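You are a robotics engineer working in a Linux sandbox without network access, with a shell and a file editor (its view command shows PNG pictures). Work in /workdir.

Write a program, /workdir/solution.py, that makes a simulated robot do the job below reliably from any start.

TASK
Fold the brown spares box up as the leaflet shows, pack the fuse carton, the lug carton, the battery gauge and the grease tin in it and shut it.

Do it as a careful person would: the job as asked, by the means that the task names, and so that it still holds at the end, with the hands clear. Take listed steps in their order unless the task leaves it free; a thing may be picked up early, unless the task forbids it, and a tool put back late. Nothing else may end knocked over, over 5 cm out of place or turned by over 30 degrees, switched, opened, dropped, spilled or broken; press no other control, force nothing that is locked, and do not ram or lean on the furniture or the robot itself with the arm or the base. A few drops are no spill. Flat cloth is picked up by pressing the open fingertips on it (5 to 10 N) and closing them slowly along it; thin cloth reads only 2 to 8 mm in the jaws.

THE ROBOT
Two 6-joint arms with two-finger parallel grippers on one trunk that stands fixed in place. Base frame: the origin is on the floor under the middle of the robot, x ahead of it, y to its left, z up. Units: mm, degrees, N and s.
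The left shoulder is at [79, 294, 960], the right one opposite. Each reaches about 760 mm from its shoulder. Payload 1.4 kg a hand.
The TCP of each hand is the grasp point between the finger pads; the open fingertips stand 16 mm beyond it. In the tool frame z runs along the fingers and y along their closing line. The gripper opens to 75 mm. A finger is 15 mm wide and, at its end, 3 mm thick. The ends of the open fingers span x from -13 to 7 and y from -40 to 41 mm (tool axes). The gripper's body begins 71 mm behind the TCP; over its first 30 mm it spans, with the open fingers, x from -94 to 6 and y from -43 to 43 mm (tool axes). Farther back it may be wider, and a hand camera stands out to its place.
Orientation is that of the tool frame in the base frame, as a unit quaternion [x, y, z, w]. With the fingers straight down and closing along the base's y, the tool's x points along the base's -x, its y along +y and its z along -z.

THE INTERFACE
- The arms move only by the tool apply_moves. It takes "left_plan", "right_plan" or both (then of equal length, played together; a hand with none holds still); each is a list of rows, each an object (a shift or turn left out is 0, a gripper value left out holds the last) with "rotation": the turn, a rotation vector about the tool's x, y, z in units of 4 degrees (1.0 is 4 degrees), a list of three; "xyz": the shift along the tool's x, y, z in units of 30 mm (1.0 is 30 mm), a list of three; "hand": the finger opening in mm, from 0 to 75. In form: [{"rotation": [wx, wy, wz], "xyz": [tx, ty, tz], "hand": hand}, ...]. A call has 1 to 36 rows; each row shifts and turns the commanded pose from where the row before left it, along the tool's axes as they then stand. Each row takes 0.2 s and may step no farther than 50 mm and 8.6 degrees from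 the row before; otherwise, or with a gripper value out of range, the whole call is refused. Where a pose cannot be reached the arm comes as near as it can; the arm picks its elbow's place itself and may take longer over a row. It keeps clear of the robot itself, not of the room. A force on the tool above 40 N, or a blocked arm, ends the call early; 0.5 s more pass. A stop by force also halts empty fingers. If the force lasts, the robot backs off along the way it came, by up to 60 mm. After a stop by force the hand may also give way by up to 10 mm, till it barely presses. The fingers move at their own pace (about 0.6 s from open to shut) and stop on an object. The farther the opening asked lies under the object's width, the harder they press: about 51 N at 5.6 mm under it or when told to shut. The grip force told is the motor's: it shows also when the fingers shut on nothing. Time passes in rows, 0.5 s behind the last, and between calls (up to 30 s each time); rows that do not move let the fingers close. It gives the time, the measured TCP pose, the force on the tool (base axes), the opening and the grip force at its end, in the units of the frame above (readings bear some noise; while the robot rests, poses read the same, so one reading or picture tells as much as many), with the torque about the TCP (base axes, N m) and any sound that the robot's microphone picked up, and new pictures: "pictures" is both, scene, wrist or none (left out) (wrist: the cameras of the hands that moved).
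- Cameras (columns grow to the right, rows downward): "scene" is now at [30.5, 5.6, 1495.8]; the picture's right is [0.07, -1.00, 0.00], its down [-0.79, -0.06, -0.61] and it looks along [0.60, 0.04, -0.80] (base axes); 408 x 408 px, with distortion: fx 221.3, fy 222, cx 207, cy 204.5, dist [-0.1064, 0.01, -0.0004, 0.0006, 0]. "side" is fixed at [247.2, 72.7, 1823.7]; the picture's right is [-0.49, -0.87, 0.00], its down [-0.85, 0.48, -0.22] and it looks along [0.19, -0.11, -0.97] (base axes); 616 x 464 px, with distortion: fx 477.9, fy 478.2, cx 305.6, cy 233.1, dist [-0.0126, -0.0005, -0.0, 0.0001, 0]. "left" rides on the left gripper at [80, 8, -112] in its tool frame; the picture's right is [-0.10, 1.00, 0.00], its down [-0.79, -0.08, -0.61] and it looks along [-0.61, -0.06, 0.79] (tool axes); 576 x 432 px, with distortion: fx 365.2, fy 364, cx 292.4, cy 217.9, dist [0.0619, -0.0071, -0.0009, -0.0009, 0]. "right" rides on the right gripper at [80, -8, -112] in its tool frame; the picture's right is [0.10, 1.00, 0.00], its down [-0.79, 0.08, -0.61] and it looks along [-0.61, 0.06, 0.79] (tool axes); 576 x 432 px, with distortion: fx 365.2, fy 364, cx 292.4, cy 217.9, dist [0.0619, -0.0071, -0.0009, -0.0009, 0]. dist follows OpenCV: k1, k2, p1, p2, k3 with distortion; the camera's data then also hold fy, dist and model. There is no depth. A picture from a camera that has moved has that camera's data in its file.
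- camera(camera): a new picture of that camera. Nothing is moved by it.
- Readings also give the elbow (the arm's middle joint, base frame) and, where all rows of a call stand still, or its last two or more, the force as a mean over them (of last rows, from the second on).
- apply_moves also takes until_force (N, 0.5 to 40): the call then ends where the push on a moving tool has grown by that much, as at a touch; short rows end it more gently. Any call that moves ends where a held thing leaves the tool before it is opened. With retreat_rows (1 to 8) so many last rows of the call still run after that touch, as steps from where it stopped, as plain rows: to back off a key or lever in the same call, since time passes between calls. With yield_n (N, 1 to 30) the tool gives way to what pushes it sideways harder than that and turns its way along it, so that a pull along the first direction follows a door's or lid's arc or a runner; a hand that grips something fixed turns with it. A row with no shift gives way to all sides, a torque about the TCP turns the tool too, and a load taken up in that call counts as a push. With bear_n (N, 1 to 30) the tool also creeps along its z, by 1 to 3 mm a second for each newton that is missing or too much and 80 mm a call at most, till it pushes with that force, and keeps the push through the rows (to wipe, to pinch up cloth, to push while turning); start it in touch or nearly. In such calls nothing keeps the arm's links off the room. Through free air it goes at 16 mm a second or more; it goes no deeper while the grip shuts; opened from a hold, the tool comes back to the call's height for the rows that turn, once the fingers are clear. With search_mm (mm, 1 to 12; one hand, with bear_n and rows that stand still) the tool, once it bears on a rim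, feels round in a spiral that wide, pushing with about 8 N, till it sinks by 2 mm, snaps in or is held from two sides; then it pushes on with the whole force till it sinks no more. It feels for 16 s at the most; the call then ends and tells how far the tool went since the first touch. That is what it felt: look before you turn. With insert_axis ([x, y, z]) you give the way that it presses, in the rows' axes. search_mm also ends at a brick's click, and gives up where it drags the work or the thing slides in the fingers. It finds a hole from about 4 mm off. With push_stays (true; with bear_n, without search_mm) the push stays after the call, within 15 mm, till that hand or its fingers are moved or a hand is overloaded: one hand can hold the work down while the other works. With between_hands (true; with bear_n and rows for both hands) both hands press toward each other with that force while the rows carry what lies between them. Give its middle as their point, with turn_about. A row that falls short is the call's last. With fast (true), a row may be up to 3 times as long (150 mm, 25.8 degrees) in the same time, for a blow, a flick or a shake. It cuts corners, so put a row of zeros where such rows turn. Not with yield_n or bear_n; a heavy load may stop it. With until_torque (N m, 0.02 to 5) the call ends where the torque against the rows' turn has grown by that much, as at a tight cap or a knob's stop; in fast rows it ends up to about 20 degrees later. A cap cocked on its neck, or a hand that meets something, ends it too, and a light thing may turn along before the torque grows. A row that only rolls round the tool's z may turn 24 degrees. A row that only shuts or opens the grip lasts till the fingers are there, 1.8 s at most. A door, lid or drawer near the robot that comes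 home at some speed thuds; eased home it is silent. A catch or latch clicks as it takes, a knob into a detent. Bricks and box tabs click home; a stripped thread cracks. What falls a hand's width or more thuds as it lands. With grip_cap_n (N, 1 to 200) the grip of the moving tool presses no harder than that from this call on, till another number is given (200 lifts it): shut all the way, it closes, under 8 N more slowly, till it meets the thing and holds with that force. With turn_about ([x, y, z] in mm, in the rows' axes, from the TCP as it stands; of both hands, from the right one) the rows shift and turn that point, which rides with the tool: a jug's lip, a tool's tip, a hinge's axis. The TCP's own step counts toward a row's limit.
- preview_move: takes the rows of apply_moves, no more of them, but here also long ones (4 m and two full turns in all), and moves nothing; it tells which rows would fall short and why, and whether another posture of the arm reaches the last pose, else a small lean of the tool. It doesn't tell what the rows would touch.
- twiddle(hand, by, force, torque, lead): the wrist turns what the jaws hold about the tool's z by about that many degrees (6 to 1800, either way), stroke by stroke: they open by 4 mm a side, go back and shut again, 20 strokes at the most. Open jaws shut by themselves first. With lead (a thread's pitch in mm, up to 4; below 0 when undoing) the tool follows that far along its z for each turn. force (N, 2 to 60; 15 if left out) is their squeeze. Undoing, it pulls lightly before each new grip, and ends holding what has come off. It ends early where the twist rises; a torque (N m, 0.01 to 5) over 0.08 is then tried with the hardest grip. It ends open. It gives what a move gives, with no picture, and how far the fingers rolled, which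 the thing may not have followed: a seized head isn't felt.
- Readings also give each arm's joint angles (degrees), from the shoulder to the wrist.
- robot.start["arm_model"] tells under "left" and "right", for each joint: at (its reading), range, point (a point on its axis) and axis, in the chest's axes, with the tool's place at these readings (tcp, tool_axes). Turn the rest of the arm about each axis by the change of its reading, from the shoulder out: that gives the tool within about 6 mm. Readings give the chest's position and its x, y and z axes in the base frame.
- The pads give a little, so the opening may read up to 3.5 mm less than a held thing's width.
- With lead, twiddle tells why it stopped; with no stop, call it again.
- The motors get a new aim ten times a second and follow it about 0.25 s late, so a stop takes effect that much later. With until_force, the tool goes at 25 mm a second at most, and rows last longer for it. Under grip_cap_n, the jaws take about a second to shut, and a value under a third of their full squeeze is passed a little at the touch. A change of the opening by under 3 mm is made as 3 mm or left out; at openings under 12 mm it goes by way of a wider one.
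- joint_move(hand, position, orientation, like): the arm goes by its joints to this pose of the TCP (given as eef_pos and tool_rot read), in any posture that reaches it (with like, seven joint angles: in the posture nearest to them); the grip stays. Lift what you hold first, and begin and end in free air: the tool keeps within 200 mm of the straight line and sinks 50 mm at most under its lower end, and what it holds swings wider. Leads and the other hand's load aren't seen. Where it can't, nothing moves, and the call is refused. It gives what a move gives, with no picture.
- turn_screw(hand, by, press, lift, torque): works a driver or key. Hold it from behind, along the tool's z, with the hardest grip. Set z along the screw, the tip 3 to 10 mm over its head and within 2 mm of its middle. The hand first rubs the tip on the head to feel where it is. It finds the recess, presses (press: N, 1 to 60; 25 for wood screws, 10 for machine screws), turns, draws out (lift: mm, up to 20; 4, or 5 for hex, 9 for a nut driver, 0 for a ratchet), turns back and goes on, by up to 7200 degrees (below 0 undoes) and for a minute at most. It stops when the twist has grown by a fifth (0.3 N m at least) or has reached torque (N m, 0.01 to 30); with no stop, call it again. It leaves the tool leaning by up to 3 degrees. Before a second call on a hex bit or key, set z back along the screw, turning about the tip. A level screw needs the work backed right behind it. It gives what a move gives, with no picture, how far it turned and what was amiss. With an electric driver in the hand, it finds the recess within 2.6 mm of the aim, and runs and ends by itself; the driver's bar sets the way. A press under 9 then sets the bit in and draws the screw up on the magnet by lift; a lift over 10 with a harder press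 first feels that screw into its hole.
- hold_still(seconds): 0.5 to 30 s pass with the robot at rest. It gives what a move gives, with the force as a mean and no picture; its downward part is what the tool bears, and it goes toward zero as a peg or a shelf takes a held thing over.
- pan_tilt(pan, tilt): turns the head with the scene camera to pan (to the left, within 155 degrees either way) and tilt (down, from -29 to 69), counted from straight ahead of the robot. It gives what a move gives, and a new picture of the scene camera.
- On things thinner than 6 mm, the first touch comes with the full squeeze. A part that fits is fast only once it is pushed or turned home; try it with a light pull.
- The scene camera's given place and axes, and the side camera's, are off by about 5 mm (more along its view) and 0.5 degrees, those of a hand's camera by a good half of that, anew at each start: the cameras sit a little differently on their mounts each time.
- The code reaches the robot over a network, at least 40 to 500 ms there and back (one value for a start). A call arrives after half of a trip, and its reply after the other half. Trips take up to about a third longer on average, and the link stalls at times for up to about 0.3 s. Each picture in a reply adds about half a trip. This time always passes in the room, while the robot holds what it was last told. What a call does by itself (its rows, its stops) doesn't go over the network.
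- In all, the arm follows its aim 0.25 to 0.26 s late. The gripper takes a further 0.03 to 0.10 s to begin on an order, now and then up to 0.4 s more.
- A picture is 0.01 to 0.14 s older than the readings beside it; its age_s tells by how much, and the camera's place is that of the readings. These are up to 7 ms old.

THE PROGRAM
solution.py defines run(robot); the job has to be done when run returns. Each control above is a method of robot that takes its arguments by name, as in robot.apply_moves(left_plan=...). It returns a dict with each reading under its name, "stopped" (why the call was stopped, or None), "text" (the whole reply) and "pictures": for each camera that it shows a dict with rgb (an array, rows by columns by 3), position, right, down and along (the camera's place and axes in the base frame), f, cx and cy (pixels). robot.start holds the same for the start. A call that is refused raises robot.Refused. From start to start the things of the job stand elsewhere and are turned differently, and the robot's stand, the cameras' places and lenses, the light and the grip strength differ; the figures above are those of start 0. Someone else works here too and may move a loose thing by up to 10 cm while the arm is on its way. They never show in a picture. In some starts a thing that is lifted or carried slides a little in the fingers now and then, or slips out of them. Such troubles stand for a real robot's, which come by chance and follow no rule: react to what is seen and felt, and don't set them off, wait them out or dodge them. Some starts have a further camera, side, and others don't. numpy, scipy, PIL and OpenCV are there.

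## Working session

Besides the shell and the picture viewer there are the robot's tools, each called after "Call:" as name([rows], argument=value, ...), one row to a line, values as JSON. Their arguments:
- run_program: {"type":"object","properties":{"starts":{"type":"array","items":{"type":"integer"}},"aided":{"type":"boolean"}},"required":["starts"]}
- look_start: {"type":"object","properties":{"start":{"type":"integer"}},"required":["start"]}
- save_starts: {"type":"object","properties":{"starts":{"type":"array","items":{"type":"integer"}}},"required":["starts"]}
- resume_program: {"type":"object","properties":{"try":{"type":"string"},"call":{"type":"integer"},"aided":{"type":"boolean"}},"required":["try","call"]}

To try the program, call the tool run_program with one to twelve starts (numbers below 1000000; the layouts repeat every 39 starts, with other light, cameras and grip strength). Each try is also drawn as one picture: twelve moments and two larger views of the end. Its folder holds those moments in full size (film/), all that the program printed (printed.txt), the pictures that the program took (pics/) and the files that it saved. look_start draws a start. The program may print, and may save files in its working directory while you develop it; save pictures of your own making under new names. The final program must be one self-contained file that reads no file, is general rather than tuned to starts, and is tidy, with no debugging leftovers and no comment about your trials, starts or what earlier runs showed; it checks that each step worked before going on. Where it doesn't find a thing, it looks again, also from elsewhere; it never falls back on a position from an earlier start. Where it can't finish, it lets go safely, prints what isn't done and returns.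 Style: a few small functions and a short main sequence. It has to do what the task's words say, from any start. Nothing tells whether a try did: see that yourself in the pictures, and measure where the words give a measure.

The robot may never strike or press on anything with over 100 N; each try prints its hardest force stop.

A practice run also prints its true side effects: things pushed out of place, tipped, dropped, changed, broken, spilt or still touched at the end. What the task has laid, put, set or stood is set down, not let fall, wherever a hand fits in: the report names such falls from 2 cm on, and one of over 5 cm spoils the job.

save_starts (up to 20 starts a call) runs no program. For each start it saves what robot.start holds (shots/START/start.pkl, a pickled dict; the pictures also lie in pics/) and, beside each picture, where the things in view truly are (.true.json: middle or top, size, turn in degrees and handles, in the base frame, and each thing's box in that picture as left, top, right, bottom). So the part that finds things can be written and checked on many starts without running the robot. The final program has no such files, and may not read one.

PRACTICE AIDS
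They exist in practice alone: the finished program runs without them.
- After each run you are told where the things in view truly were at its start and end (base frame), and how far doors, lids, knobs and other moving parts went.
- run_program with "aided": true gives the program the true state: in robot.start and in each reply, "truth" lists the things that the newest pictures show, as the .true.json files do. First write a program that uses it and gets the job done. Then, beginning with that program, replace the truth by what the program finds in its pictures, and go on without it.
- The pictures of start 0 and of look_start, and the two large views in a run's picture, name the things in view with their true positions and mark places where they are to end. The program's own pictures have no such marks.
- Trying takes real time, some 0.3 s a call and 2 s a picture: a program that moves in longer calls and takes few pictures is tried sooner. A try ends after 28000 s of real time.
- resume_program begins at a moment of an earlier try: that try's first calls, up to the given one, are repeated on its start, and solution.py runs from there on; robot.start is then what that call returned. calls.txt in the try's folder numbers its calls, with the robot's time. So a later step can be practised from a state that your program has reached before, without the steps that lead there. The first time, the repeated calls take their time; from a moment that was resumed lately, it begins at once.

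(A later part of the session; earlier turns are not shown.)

```bash
cd /workdir; ls; wc -l src/* dev/*.py
```

```text
dev
pics
runs
shots
solution.py
src
start0
  144 src/a_geom.py
  144 src/b_arm.py
   87 src/c_box.py
  191 src/d_see.py
   70 src/e_cal.py
    3 dev/S.py
   29 dev/avg.py
    4 dev/build.py
  216 dev/common.py
   36 dev/errfit.py
   25 dev/fitlog.py
   15 dev/fric.py
   79 dev/kin.py
   72 dev/lib.py
   16 dev/mont.py
   26 dev/offcal.py
   20 dev/reach.py
   13 dev/rect.py
   18 dev/stiff.py
   10 dev/t1.py
   27 dev/t2.py
   18 dev/t3.py
   25 dev/t4.py
   20 dev/t5.py
    4 dev/t6.py
   16 dev/t7.py
   40 dev/tips.py
   24 dev/u.py
  121 dev/vis.py
 1513 total
```

```bash
cd /workdir; cat src/a_geom.py src/b_arm.py
```

```text
import itertools

import cv2
import numpy as np
from scipy.optimize import least_squares
from scipy.spatial.transform import Rotation

# ---------------------------------------------------------------- geometry

TABLE = 740.0
EX, EY, EZ = np.eye(3)
DOWN = np.diag([-1.0, 1.0, -1.0])


class Trouble(Exception):
    """A step that could not be done."""


def vec(*v):
    return np.array(v, float)


def unit(v):
    return v / (np.linalg.norm(v, axis=-1, keepdims=True) + 1e-12)


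def cross(a, b):
    return vec(a[1] * b[2] - a[2] * b[1], a[2] * b[0] - a[0] * b[2], a[0] * b[1] - a[1] * b[0])


def sind(a):
    return np.sin(np.radians(a))


def cosd(a):
    return np.cos(np.radians(a))


def turned(w):
    """Rotation matrix of a rotation vector in degrees."""
    return cv2.Rodrigues(np.radians(np.asarray(w, float)))[0]


def turn_of(R):
    return np.degrees(Rotation.from_matrix(R).as_rotvec())


def frame(z, x):
    z = unit(np.asarray(z, float))
    x = unit(x - np.dot(x, z) * z)
    return np.c_[x, cross(z, x), z]


# ---------------------------------------------------------------- arm model
# Joints: yaw, shoulder, elbow, wrist pitch, wrist yaw, roll (degrees, alike for both arms).

UPPER, FORE, CRANK = 263.9, 252.2, 13.8
STIFFNESS = np.radians(vec(80, 80, 80, 10, 10, 10))
FRICTION = vec(.25, .83, .58, .43, .47, .4)


def chain(root, q):
    """TCP place and axes, and each joint's place and axis."""
    out, n = vec(cosd(q[0]), sind(q[0]), 0), vec(-sind(q[0]), cosd(q[0]), 0)
    upper, fore, d = (sind(a) * out + cosd(a) * EZ for a in (q[1], q[1] + q[2] - CRANK, q[1] + q[2] + q[3]))
    points = np.cumsum([root, 20 * out, UPPER * upper, FORE * fore, 74 * d, 0 * d], axis=0)
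    z, x0 = cosd(q[4]) * d + sind(q[4]) * n, cross(n, d)
    x = cosd(q[5]) * x0 + sind(q[5]) * cross(z, x0)
    R = np.array([x, cross(z, x), z]).T
    return points[4] + 166 * z + 44.5 * x, R, points, np.array([EZ, n, n, n, -x0, z])


def joints(root, p, R):
    """Joint angles for a TCP pose, and how many degrees they keep from their limits."""
    x, z = R[:, 0], R[:, 2]
    w = p - 44.5 * x - 166 * z - root
    yaw = np.arctan2(w[1], w[0])
    out, n = vec(np.cos(yaw), np.sin(yaw), 0), vec(-np.sin(yaw), np.cos(yaw), 0)
    d = unit(z - (z @ n) * n)
    r, h = (w - 74 * d) @ out - 20, w[2] - 74 * d[2]
    span = np.hypot(r, h)
    elbow = np.arccos(np.clip((span ** 2 - UPPER ** 2 - FORE ** 2) / (2 * UPPER * FORE), -1, 1))
    lift = np.arctan2(r, h) - np.arctan2(FORE * np.sin(elbow), UPPER + FORE * np.cos(elbow))
    pitch, x0 = np.arctan2(d @ out, d[2]) % (2 * np.pi), cross(n, d)
    q = np.degrees([yaw, lift, elbow, pitch - lift - elbow, np.arcsin(np.clip(z @ n, -1, 1)),
                    np.arctan2(x @ cross(z, x0), x @ x0)]) + vec(0, 0, CRANK, -CRANK, 0, 0)
    return q, min(joint_margin(q), (UPPER + FORE - span) * 3 - 3)


def joint_margin(q):
    return min(110 - abs(q[0]), 118 - q[1], 172 - q[2], q[2] - 22, 88 - abs(q[3]), 88 - abs(q[4]), 118 - abs(q[5]))


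def load_torque(root, q, force, point):
    """Joint torques (N m) with which the arm exerts a force at a point."""
    _, _, points, axes = chain(root, q)
    return np.cross(axes, point - points) @ force / 1000


def weight_torque(q):
    _, R, P, axes = chain(np.zeros(3), q)
    centres = np.array([P[0], (P[1] + P[2]) / 2, (P[2] + P[3]) / 2, (P[3] + P[4]) / 2,
                        P[4] + 10 * R[:, 2], P[4] + 75 * R[:, 2]])
    mass = np.triu(np.tile(vec(0, 1.47, .98, .47, .4, .65), (6, 1)))
    arm = mass @ centres - mass.sum(1)[:, None] * P
    return -9.81e-3 * (arm[:, 1] * axes[:, 0] - arm[:, 0] * axes[:, 1])


def finger_balls():
    """One finger as balls (x, y outward from its pad, z, radius) in the tool frame."""
    balls = []
    for z, x0, x1, thick in ((13, -2, 3, 3), (0, -10, 3, 5), (-15, -19, 2, 8), (-32, -32, 0, 13),
                             (-48, -52, -2, 18), (-64, -84, -4, 22)):
        for x in np.linspace(x0, x1, max(2, int((x1 - x0) / 12) + 1)):
            r = thick * (1 - .6 * (x1 - x) / (x1 - x0 + 20)) / 2
            balls.append((x, r, z, r + 1))
    return np.array(balls)


FINGER = finger_balls()
PALM = np.array([(x, y, -82, 15) for x in (-82, -57, -32, -7) for y in (-32, 0, 32)]
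                + [(-44.5, 0, z, 31) for z in (-110, -135, -160)]
                + [(80, 0, -112, 22), (50, 0, -114, 9), (25, 0, -115, 9), (0, 0, -116, 9), (-85, 0, -112, 20)])


def arm_balls(root, q, opening):
    """The fingers, then the palm, wrist and forearm, as balls (x, y, z, radius)."""
    p, R, P, axes = chain(root, q)
    finger = FINGER + vec(0, opening / 2, 0, 0)
    hand = np.vstack([finger, finger * vec(1, -1, 1, 1), PALM])
    hand[:, :3] = p + hand[:, :3] @ R.T
    d, m = (P[4] - P[3]) / 74, axes[4]
    rest = [(*P[4], 33), (*(P[4] + 40 * m), 33), (*(P[4] + 55 * m), 32), (*(P[3] + 35 * m + 25 * d), 28)]
    rest += [(*(P[3] + (P[2] - P[3]) * t), 38) for t in (0, .2, .4, .6, .8, 1)]
    return np.vstack([hand, rest])


def gap(a, b):
    return (np.linalg.norm(a[:, None, :3] - b[None, :, :3], axis=2) - a[:, None, 3] - b[None, :, 3]).min()


def trunk_gap(balls):
    ahead, over = np.maximum(balls[:, 0] - 160, 0), np.maximum(abs(balls[:, 2] - 875) - 25, 0)
    return (np.hypot(ahead, over) - balls[:, 3]).min()
# ---------------------------------------------------------------- arm control

TIP = vec(3, 0, 16)
FLEX = vec(0, .06, .2, .26, .25, .25)
BACKLASH = vec(.13, .07, .02, .05, .04, .07)
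ROOTS = {'left': vec(60, 300, 960), 'right': vec(60, -300, 960)}
PARK = {'left': vec(300, 430, 960), 'right': vec(300, -430, 960)}


class Step:
    """A true tool pose with its opening, and the forces (point, vector) that the tool is to exert there."""

    def __init__(self, p, R, opening, pushes=()):
        self.p, self.R, self.opening, self.pushes = np.asarray(p, float), R, opening, list(pushes)

    def but(self, shift=(0, 0, 0), opening=None, pushes=None):
        return Step(self.p + shift, self.R, self.opening if opening is None else opening,
                    [(at + shift, f) for at, f in self.pushes] if pushes is None else pushes)

    def tip(self, finger=0):
        return self.p + self.R @ (TIP + finger * (self.opening / 2 + HALF) * EY)


def with_tip(point, R, opening, finger=0, force=None):
    """The step that brings one finger's end (-1 or 1 along the tool's y, 0 for the middle) to a point."""
    p = point - R @ (TIP + finger * (opening / 2 + HALF) * EY)
    return Step(p, R, opening, [] if force is None else [(point, force)])


class Arm:
    """One arm, driven in true poses: its joint offsets, give and friction are allowed for."""

    def __init__(self, robot, side):
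        self.robot, self.side, self.root = robot, side, ROOTS[side]
        self.offset, self.flex, self.mount = np.zeros(6), FLEX.copy(), np.zeros(6)
        self.droop, self.slack = np.zeros(6), np.zeros(6)
        self.read(robot.start)
        self.rebase()
        self.told, self.grip = min(self.width, 75.0), 0
        view = View(robot.start['pictures'][side])
        self.camera = self.R.T @ view.R, self.R.T @ (view.t - self.p)

    def read(self, reply):
        self.reply, self.p = reply, np.array(reply[self.side + '_eef_pos'])
        self.R = Rotation.from_quat(reply[self.side + '_tool_rot']).as_matrix()
        self.width = reply[self.side + '_gripper_width']
        self.force = np.array(reply[self.side + '_force'])
        self.q = joints(ROOTS[self.side], self.p, self.R)[0]

    def rebase(self):
        """Carry on from the measured pose, as the robot does after a stop."""
        self.sent, self.aim, self.wish, self.torque = (self.p, self.R), self.q, self.q, np.zeros(6)
        self.step = self.pose()

    def joint_error(self, q, torque, slack):
        load = weight_torque(q) - .55 * torque
        return self.offset + self.flex * load + .07 * np.tanh(load / .1) - BACKLASH * slack

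    def pose(self):
        return Step(*chain(self.root, self.q + self.joint_error(self.q, self.torque, self.slack))[:2], self.width)

    def angles(self, step):
        return joints(self.root, step.p, step.R)[0]

    def balls(self, step):
        return arm_balls(self.root, self.angles(step), step.opening)

    def margin(self, step):
        """How far the motors' aim for a step keeps from the joints' limits (degrees)."""
        q, margin = joints(self.root, step.p, step.R)
        if not -6 < margin < 20:
            return margin
        torque = self.load(step)
        return joint_margin(q - self.joint_error(q, torque, 0) + torque / STIFFNESS)

    def load(self, step):
        q = self.angles(step)
        return sum((load_torque(self.root, q, f, at) for at, f in step.pushes), np.zeros(6))

    def rows(self, q, torque, opening):
        """Rows that bring the true joint angles to q while the joints exert this torque."""
        self.wish = q - self.joint_error(q, torque, 0)
        aim = self.wish + torque / STIFFNESS
        self.slack = np.clip(self.slack + (aim - self.aim) / .1, -1, 1)
        self.aim, self.torque, self.wish = aim, torque, self.wish + BACKLASH * self.slack
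        p, R = chain(ROOTS[self.side], aim + (FRICTION + BACKLASH) * self.slack - self.droop)[:2]
        p0, R0 = self.sent
        self.sent, w = (p, R), turn_of(R0.T @ R)
        if self.grip:
            self.told = 0.0
        elif abs(opening - self.told) >= 3.05:
            self.told = float(np.clip(opening, 0, 75))
        n = int(max(np.linalg.norm(p - p0) / 48, np.linalg.norm(w) / 8.4)) + 1
        return [dict(xyz=((R0 @ turned(w * i / n)).T @ (p - p0) / n / 30).tolist(), rotation=(w / n / 4).tolist(),
                     hand=self.told) for i in range(n)]

    def plan(self, steps, pace):
        """Rows along straight lines through the steps; pace is in mm a row."""
        rows = []
        for step in steps:
            a, w = self.step, turn_of(step.R @ self.step.R.T)
            t0, t1 = self.torque, self.load(step)
            far = max(np.linalg.norm(step.tip() - a.tip()), 4.5 * np.linalg.norm(w), 3 * abs(t1 - t0).max())
            n = int(far / pace) + 1
            for s in np.arange(1, n + 1) / n:
                between = with_tip(a.tip() + s * (step.tip() - a.tip()), turned(s * w) @ a.R, 0)
                rows += self.rows(self.angles(between), t0 + s * (t1 - t0), a.opening + s * (step.opening - a.opening))
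            self.step = step
        return rows

    def go(self, *steps, pace=12, **options):
        return play({self: steps}, pace, **options)

    def wait(self, rows=3):
        return send({self: self.plan([self.step], 12) * 1 + [dict(xyz=[0, 0, 0])] * rows})


def send(plans, **options):
    """Play rows for one or both arms and let them come to rest; True if the rows ran to their end."""
    robot, count = next(iter(plans)).robot, max(map(len, plans.values())) + 2
    for i in range(0, count, 36):
        n = min(36, count - i)
        rows = {a.side + '_plan': (r[i:i + n] + [dict(xyz=[0, 0, 0])] * n)[:n] for a, r in plans.items()}
        reply = robot.apply_moves(pictures='none', grip_cap_n=max(a.grip for a in plans) or 200, **rows, **options)
        ended = reply['stopped'] or 'out of reach' in reply['text']
        for arm in plans:
            arm.read(reply)
            if ended:
                arm.rebase()
        if ended:
            return False
    return True


def play(paths, pace=12, **options):
    return send({arm: arm.plan(steps, pace) for arm, steps in paths.items()}, **options)


def joint_line(arm, a, b):
    """Steps from a to b along a straight line in the joint angles."""
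    qa, qb = arm.angles(a), arm.angles(b)
    n = int(abs((qb - qa) * vec(1, 1, 1, .5, .5, .4)).max() / 3) + 1
    return [Step(*chain(arm.root, qa + (qb - qa) * i / n)[:2], a.opening + (b.opening - a.opening) * i / n)
            for i in range(1, n + 1)]
```

```bash
cd /workdir; cat src/c_box.py src/d_see.py src/e_cal.py
```

```text
# ---------------------------------------------------------------- the box
# Box frame: origin on the table under the middle of the base, lid toward +y, front wall toward -y.

HALF = 1.5


def make_panels():
    """name: (parent, hinge point, hinge axis, outline when flat, the outline's cut edges)"""
    def both(*pts):
        return list(pts) + [(-x, y) for x, y in pts[::-1]]
    panels = {
        'base': (None, (0, 0), (1, 0), both((96.5, -76.5), (96.5, 76.5)), []),
        'front': ('base', (0, -76.5), (-1, 0), both((96.5, -124.7), (96.5, -76.5)), [0, 2]),
        'top': ('front', (0, -124.7), (-1, 0), both((92.9, -131.4), (92.9, -124.7)), [0, 2]),
        'inner': ('top', (0, -131.4), (-1, 0), both((90, -178), (92.8, -131.4)), [0, 2, 3]),
        'back': ('base', (0, 76.5), (1, 0), both((96, 76.5), (96, 124.6)), [0, 2]),
        'lid': ('back', (0, 124.6), (1, 0), both((92, 124.6), (92, 267.6)), []),
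        'flap': ('lid', (0, 267.6), (1, 0), both((86, 267.6), (75, 307)), [0, 1, 2])}
    for s in (1, -1):
        for name, parent, hinge, axis, outline, cut in (
                ('side', 'base', (96.5, 0), (0, -s), [(96.5, -73.3), (144.5, -73.3), (144.5, 73.3), (96.5, 73.3)], [1]),
                ('front ear', ('side', s), (120, -73.3), (-1, 0),
                 [(99.5, -133.5), (132, -133.5), (142.5, -115), (142.5, -73.3), (99.5, -73.3)], [0, 1, 2, 4]),
                ('back ear', ('side', s), (120, 73.3), (1, 0),
                 [(99.5, 73.3), (142.5, 73.3), (142.5, 109), (132, 127.5), (99.5, 127.5)], [1, 2, 3, 4]),
                ('wing', 'lid', (92, 200), (0, -s),
                 [(92, 130.5), (103.5, 135.5), (115, 146), (124.3, 160.8), (131, 176), (131, 246), (92, 260)],
                 [0, 1, 2, 3, 4, 5])):
            panels[name, s] = (parent, (s * hinge[0], hinge[1]), axis, [(s * x, y) for x, y in outline], cut)
    return {name: (parent, vec(*hinge, HALF), vec(*axis, 0), np.array([(x, y, HALF) for x, y in outline]), cut)
            for name, (parent, hinge, axis, outline, cut) in panels.items()}


PANELS = make_panels()
NAMES = list(PANELS)


def make_edges(step=4):
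    """Points along the cut edges: panel number, place and outward direction."""
    found = []
    for k, (name, (_, _, _, outline, cut)) in enumerate(PANELS.items()):
        for i in cut:
            a, b = outline[i], outline[(i + 1) % len(outline)]
            length, d = np.linalg.norm(b - a), unit(b - a)
            out = cross(d, EZ) * np.sign(cross(d, EZ) @ (a - outline.mean(0)))
            n = max(1, int((length - 3) / step))
            for p in a + d * (1.5 + (np.arange(n)[:, None] + .5) / n * (length - 3)):
                tab = abs(abs(p[0]) - 52.5) if name == 'inner' and i == 3 else 99
                if not 15.5 < tab < 19.5:
                    found.append((k, *(p + out * 2.7 * (tab < 16)), *out))
    for s in (1, -1):
        for x in np.arange(37, 70, step):
            found += [(0, s * x, -73.5, HALF, 0, 1, 0), (0, s * x, -68.5, HALF, 0, -1, 0)]
        found += [(0, s * 34, -71, HALF, s, 0, 0), (0, s * 72, -71, HALF, -s, 0, 0)]
    found = np.array(found)
    return found[:, 0].astype(int), found[:, 1:4], found[:, 4:]


EDGE_PANEL, EDGE_AT, EDGE_OUT = make_edges()


class Box:
    """Where the box lies and how far each crease is folded (degrees)."""

    def __init__(self, x, y, yaw, angles=None):
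        self.x, self.y, self.yaw = x, y, yaw
        self.t, self.R = vec(x, y, TABLE), turned(yaw * EZ)
        self.angles = dict(angles or {})

    def at(self, x, y, z=0):
        return self.t + self.R @ vec(x, y, z)

    def way(self, x, y, z=0):
        return self.R @ vec(x, y, z)

    def frames(self):
        """For each panel, the turn and shift that take its flat coordinates into the base frame."""
        found = {None: (self.R, self.t)}
        for name, (parent, hinge, axis, _, _) in PANELS.items():
            Q, (R, t) = turned(axis * self.angles.get(name, 0)), found[parent]
            found[name] = (R @ Q, t + R @ (hinge - Q @ hinge))
        del found[None]
        return found

    def edges(self):
        R, t = (np.array(a)[EDGE_PANEL] for a in zip(*self.frames().values()))
        return np.einsum('nij,nj->ni', R, EDGE_AT) + t, np.einsum('nij,nj->ni', R, EDGE_OUT), R[:, :, 2]
# ---------------------------------------------------------------- pictures

SEEN_TIP = vec(5.7, 2, 16)


def sample(image, uv):
    """The image at these pixel places; not a number outside it."""
    flat = uv.astype(np.float32).reshape(-1, uv.shape[-2], 2)
    parts = [cv2.remap(image, u[..., 0], u[..., 1], cv2.INTER_LINEAR, borderMode=cv2.BORDER_CONSTANT,
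                       borderValue=(np.nan,) * 4) for u in np.array_split(flat, len(flat) // 30000 + 1)]
    return np.concatenate(parts).reshape(uv.shape[:-1] + image.shape[2:])


class View:
    """A picture with its lens and its camera's pose (R, t) in the base frame."""

    def __init__(self, picture):
        self.f = vec(picture['f'], picture.get('fy', picture['f']))
        self.c = vec(picture['cx'], picture['cy'])
        self.dist = vec(*picture.get('dist', [0] * 5))
        u, _, v = np.linalg.svd(np.array([picture['right'], picture['down'], picture['along']], float).T)
        self.R, self.t = u @ v, vec(*picture['position'])
        self.rgb = cv2.GaussianBlur(picture['rgb'].astype(np.float32), (0, 0), .7)
        self.brown = (self.rgb[..., 0] - self.rgb[..., 2]) / (self.rgb.sum(2) + 30)

    def lens(self, Y):
        z = np.maximum(Y[..., 2], 1)
        x, y = Y[..., 0] / z, Y[..., 1] / z
        r2 = np.minimum(x * x + y * y, 2.5)
        k1, k2, p1, p2, k3 = self.dist
        g = 1 + r2 * (k1 + r2 * (k2 + r2 * k3))
        return np.stack([x * g + 2 * p1 * x * y + p2 * (r2 + 2 * x * x),
                         y * g + p1 * (r2 + 2 * y * y) + 2 * p2 * x * y], -1) * self.f + self.c

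    def pixels(self, X):
        return self.lens((X - self.t) @ self.R)

    def rays(self, uv):
        K = np.array([[self.f[0], 0, self.c[0]], [0, self.f[1], self.c[1]], [0, 0, 1]])
        n = cv2.undistortPointsIter(np.array(uv, float).reshape(-1, 1, 2), K, self.dist, None, None, (3, 30, 1e-9))
        return np.c_[n[:, 0], np.ones(len(n))] @ self.R.T

    def on_level(self, uv, z):
        rays = self.rays(uv)
        return self.t + rays * ((z - self.t[2]) / rays[:, 2:])


class HandView(View):
    """A new picture of an arm's own camera, with the fingers masked."""

    def __init__(self, arm):
        super().__init__(arm.robot.camera(camera=arm.side)['pictures'][arm.side])
        R = self.R @ arm.camera[0].T
        self.q = joints(ROOTS[arm.side], self.t - R @ arm.camera[1], R)[0]
        self.arm, self.torque, self.slack, self.width = arm, arm.torque, arm.slack, arm.width
        self.place()
        R, t = self.mounted()
        hand = np.zeros(self.brown.shape, np.uint8)
        finger = np.array([(8, -2, 18), (8, 5, 18), (-12, -2, 18), (-12, 5, 18), (8, -2, -70), (8, 30, -70),
                           (-90, -2, -70), (-90, 15, -70)]) + vec(0, self.width / 2, 0)
        for part in (finger, finger * vec(1, -1, 1), np.array(list(itertools.product((8, -94), (-70, 70), (-66, -90))))):
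            cv2.fillConvexPoly(hand, cv2.convexHull(self.lens((part - t) @ R).astype(np.int32)), 1)
        self.brown[cv2.dilate(hand, np.ones((9, 9), np.uint8)) > 0] = np.nan

    def mounted(self):
        return turned(self.arm.mount[3:]) @ self.arm.camera[0], self.arm.camera[1] + self.arm.mount[:3]

    def modelled(self):
        p, R = chain(self.arm.root, self.q + self.arm.joint_error(self.q, self.torque, self.slack))[:2]
        Q, t = self.mounted()
        return R @ Q, p + R @ t

    def place(self):
        self.R, self.t = self.modelled()

    def tip_pixels(self):
        R, t = self.mounted()
        tip = SEEN_TIP + vec(0, self.width / 2, 0)
        return self.lens((np.array([tip, tip * vec(1, -1, 1)]) - t) @ R)


def rough_match(view, box, span=30, turn=8, step=3):
    """Shift and turn a view over the table until the flat blank's outline fits; gives the score."""
    xs, ys = np.arange(-220, 220, 1.5), np.arange(-260, 390, 1.5)
    grid = box.t + np.stack([*np.meshgrid(xs, ys), np.full((len(ys), len(xs)), 2.)], -1) @ box.R.T
    top = sample(view.brown, view.pixels(grid))
    top[(grid - view.t) @ view.R[:, 2] < 20] = np.nan
    top = cv2.GaussianBlur(np.nan_to_num(np.clip(top / .06, -1, 1)).astype(np.float32), (0, 0), 1)
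    P, out, eye = EDGE_AT[EDGE_PANEL > 0][::2, :2], EDGE_OUT[EDGE_PANEL > 0][::2, :2], (view.t - box.t) @ box.R
    d = np.arange(-span, span + .1, step)
    shifts, tried = np.stack(np.meshgrid(d, d), -1).reshape(-1, 1, 2), []
    for a in np.arange(-turn, turn + .1, 1.5):
        Q = turned(a * EZ)[:2, :2]
        inner, outer = (sample(top, ((P + k * out - eye[:2]) @ Q.T + eye[:2] + shifts - (xs[0], ys[0])) / 1.5)
                        for k in (-3, 3))
        score = np.nansum(np.minimum(inner, -outer).clip(-.5, 1) - .5 * (-inner).clip(0, 1), 1)
        score -= .03 * np.hypot(*shifts[:, 0].T) + .1 * abs(a)
        tried.append((score.max(), a, *shifts[score.argmax(), 0]))
    score, a, dx, dy = max(tried)
    view.R, view.t = turned(-a * EZ) @ view.R, view.t - turned(-a * EZ) @ box.way(dx, dy)
    return score


def outline_matches(view, box, reach):
    """Which points of the card's cut edges show, on which face, at which pixels, and the normals there."""
    P, out, normal = box.edges()
    eye = view.t - P
    face = -HALF * np.sign((eye * normal).sum(1) * (eye * out).sum(1))[:, None]
    P = P + normal * face
    uv = view.pixels(P)
    n = unit((view.pixels(P + .5 * np.cross(out, normal)) - uv)[:, ::-1] * (1, -1))
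    n *= np.sign(((view.pixels(P + .5 * out) - uv) * n).sum(1))[:, None]
    s = np.arange(-reach - 3, reach + 3.1)
    line = sample(view.brown, uv[:, None] + s[None, :, None] * n[:, None])
    inner, outer, s = (line[:, :-6] + line[:, 1:-5]) / 2, (line[:, 6:] + line[:, 5:-1]) / 2, s[3:-3]
    drop = np.nan_to_num(np.where((inner > .04) & (outer < .02), line[:, 2:-4] - line[:, 4:-2], 0))
    k, i = (drop * (1 - .3 * (s / reach) ** 2)).argmax(1), np.arange(len(P))
    good = (drop[i, k] > .04) & (k > 0) & (k < len(s) - 1) & (-eye @ view.R[:, 2] > 30)
    k = k.clip(1, len(s) - 2)
    a, b, c = drop[i, k - 1], drop[i, k], drop[i, k + 1]
    off = s[k] + np.clip((a - c) / (2 * (a - 2 * b + c) - 1e-9), -1, 1)
    return good, face[good], (uv + off[:, None] * n)[good], n[good]


def fine_match(view, box, loose=(15, 5), reaches=(14, 10, 6, 4, 3, 3)):
    """Move a view until the card's outline fits; gives the number of fitting points and the fit's information."""
    R0, t0, prior = view.R, view.t, np.diag(np.repeat(vec(*loose), 3) ** -2)
    for reach in reaches:
        good, face, seen, n = outline_matches(view, box, reach)
        P, _, normal = box.edges()
        P = P[good] + normal[good] * face

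        def misfit(x):
            return ((view.lens((P - view.t - x[:3]) @ (turned(x[3:]) @ view.R)) - seen) * n).sum(1)
        for _ in range(3):
            r = misfit(np.zeros(6))
            J = np.array([(misfit(e / 100) - r) * 100 for e in np.eye(6)]).T
            w = .25 / (1 + (4 * r / reach) ** 2)
            H = J.T @ (J * w[:, None]) + prior
            x = -np.linalg.solve(H, J.T @ (w * r) + prior @ np.r_[view.t - t0, turn_of(view.R @ R0.T)])
            view.R, view.t = turned(x[3:]) @ view.R, view.t + x[:3]
    return (abs(r) < 1.2).sum(), H


def fingertips(views):
    """Where the two open fingers end in a hand's pictures, or None."""
    image, found = np.percentile([v.rgb.max(2) for v in views], 70, axis=0).astype(np.float32), []
    for u, v in views[0].tip_pixels().astype(int) - 30:
        patch = cv2.resize(image[v:v + 60, u:u + 60], None, fx=4, fy=4, interpolation=cv2.INTER_CUBIC)
        dark = patch < (np.percentile(patch, 2) + np.median(patch[:40])) / 2
        _, labels = cv2.connectedComponents(dark.astype(np.uint8))
        low = labels[-1][labels[-1] > 0]
        ys, xs = np.nonzero(labels == np.bincount(low).argmax()) if len(low) else ([0], [0])
        end = xs[ys < min(ys) + 12] if min(ys) > 4 else [0]
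        if not 8 < np.ptp(end) < 44:
            return None
        found.append((u + (end.mean() + .5) / 4 - .5, v + ys.min() / 4 - .5))
    return np.array(found)


def fit_box(views, box, loose=(5, 5, 2), creases=(), reaches=(14, 10, 6, 4, 3, 3)):
    """The box that best fits the views, starting from a guess; creases lists (name, spread) left free."""
    spread = np.r_[loose, [s for _, s in creases], np.tile(np.repeat((1.2, .3), 3), len(views))]
    count, poses = 3 + len(creases), [(v.R, v.t) for v in views]

    def state(x):
        x = x * spread
        for v, (R, t), d in zip(views, poses, x[count:].reshape(-1, 6)):
            pivot = t + 150 * R[:, 2]
            v.R, v.t = turned(d[3:]) @ R, pivot + turned(d[3:]) @ (t - pivot) + d[:3]
        angles = {name: box.angles.get(name, 0) + d for (name, _), d in zip(creases, x[3:])}
        return Box(box.x + x[0], box.y + x[1], box.yaw + x[2], {**box.angles, **angles})

    def misfit(x):
        P, _, normal = state(x).edges()
        return np.concatenate([((v.pixels(P[good] + normal[good] * face) - seen) * n).sum(1)
                               for v, (good, face, seen, n) in zip(views, matches)])
    x = np.zeros(len(spread))
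    for reach in reaches:
        guess = state(x)
        matches = [outline_matches(v, guess, reach) for v in views]
        r = misfit(x)
        J = np.array([(misfit(x + e / 100) - r) * 100 for e in np.eye(len(x))]).T
        for _ in range(3):
            w = .25 / (1 + (4 * r / reach) ** 2)
            H = J.T @ (J * w[:, None]) + np.eye(len(x))
            x = x - np.linalg.solve(H, J.T @ (w * r) + x)
            r = misfit(x)
    found = state(x)
    found.support, found.doubt = (abs(r) < 1.2).sum(), (np.sqrt(np.diag(np.linalg.inv(H))) * spread)[:count]
    return found
# ---------------------------------------------------------------- calibration on the flat blank

def viewpoints(arm, box, count):
    """Varied poses from which the hand's camera sees much of the blank's outline."""
    rng, P, found = np.random.default_rng(0), box.edges()[0], []
    for _ in range(6000):
        lean = turned(rng.uniform(0, 360) * EZ) @ vec(rng.uniform(0, .9), 0, -1)
        R = frame(lean, turned(rng.uniform(0, 360) * EZ) @ EX)
        step = Step(box.at(*rng.uniform((-170, -210, 80), (170, 330, 160))), R, 75)
        q, margin = joints(arm.root, step.p, R)
        Y = (P - step.p - R @ vec(80, 0, -112)) @ R @ np.array([[0, -.79, -.61], [1, 0, 0], [0, -.61, .79]])
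        seen = (abs(Y[:, 0]) < .72 * Y[:, 2]) & (abs(Y[:, 1] + .3 * Y[:, 2]) < .25 * Y[:, 2]) & (Y[:, 2] < 380)
        if margin > 9 and seen.sum() > 70 and np.linalg.eigvalsh(np.cov(P[seen, :2].T))[0] > 400:
            balls = arm_balls(arm.root, q, 75)
            if trunk_gap(balls) > 35 and (balls[:, 2] - balls[:, 3]).min() > TABLE + 55 \
                    and (balls[:, 0] + balls[:, 3]).max() < box.x + 170:
                found.append((q * vec(2, 2, 2, 1, 1, .6), step, seen.sum()))
    if not found:
        raise Trouble('the blank is out of reach')
    chosen = [max(found, key=lambda c: c[2])]
    while len(chosen) < min(count, len(found)):
        chosen.append(max(found, key=lambda c: min(np.linalg.norm(c[0] - d[0]) for d in chosen) + c[2] / 10))
    route = [chosen.pop(0)]
    while chosen:
        route.append(chosen.pop(int(np.argmin([np.linalg.norm(c[0] - route[-1][0]) for c in chosen]))))
    return [c[1] for c in route]


def sighting(view, box, rough):
    """A view's true pose, found from the flat blank, with its weight matrix; None if too little fits."""
    view.place()
    if rough:
        rough_match(view, box)
    count, H = fine_match(view, box)
    spread = np.linalg.inv(H) + np.diag(np.repeat((.6, .15), 3) ** 2)
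    return (view, view.R, view.t, np.linalg.cholesky(np.linalg.inv(spread)).T) if count > 50 else None


def adjust(arm, sightings, tips=None):
    """Fit an arm's joint offsets, give, camera mount and root to the sightings; gives the median misfit."""
    spread = np.r_[.7, 1, 1, 3, 3, 3, 0, .03, .05, .1, .1, 0, 3, 3, 3, .4, .4, .4, 12, 8, 5]

    def misfit(x):
        arm.offset, flex, arm.mount, shift = np.split(x * spread, (6, 12, 18))
        arm.flex, arm.root, r = FLEX + flex, ROOTS[arm.side] + shift, [x]
        for view, R, t, W in sightings:
            Q, p = view.modelled()
            r.append(W @ np.r_[p - t, turn_of(Q @ R.T)])
        if tips is not None:
            r.append((sightings[0][0].tip_pixels() - tips).ravel() / 1.2)
        return np.concatenate(r)
    x = least_squares(misfit, np.zeros(len(spread)), loss='soft_l1', f_scale=2, max_nfev=15).x
    return np.median(abs(misfit(x)[len(x):])) if sightings else np.inf


def calibrate(arm, box):
    """Learn where an arm truly is from its camera's views of the flat blank."""
    views, sightings, lags = [], [], []
    for step in viewpoints(arm, box, 12):
        arm.go(*joint_line(arm, arm.step, step), pace=30)
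        views.append(HandView(arm))
        lags.append(arm.q - arm.wish + arm.droop)
        arm.droop = np.mean(lags, axis=0)
        sightings += filter(None, [sighting(views[-1], box, rough=True)])
        adjust(arm, sightings)
    arm.go(*joint_line(arm, arm.step, Step(PARK[arm.side], DOWN, 75)), pace=30)
    for rough in (True, False):
        sightings = list(filter(None, (sighting(view, box, rough) for view in views)))
        misfit = adjust(arm, sightings, fingertips(views) if sightings else None)
    return sightings, misfit
```

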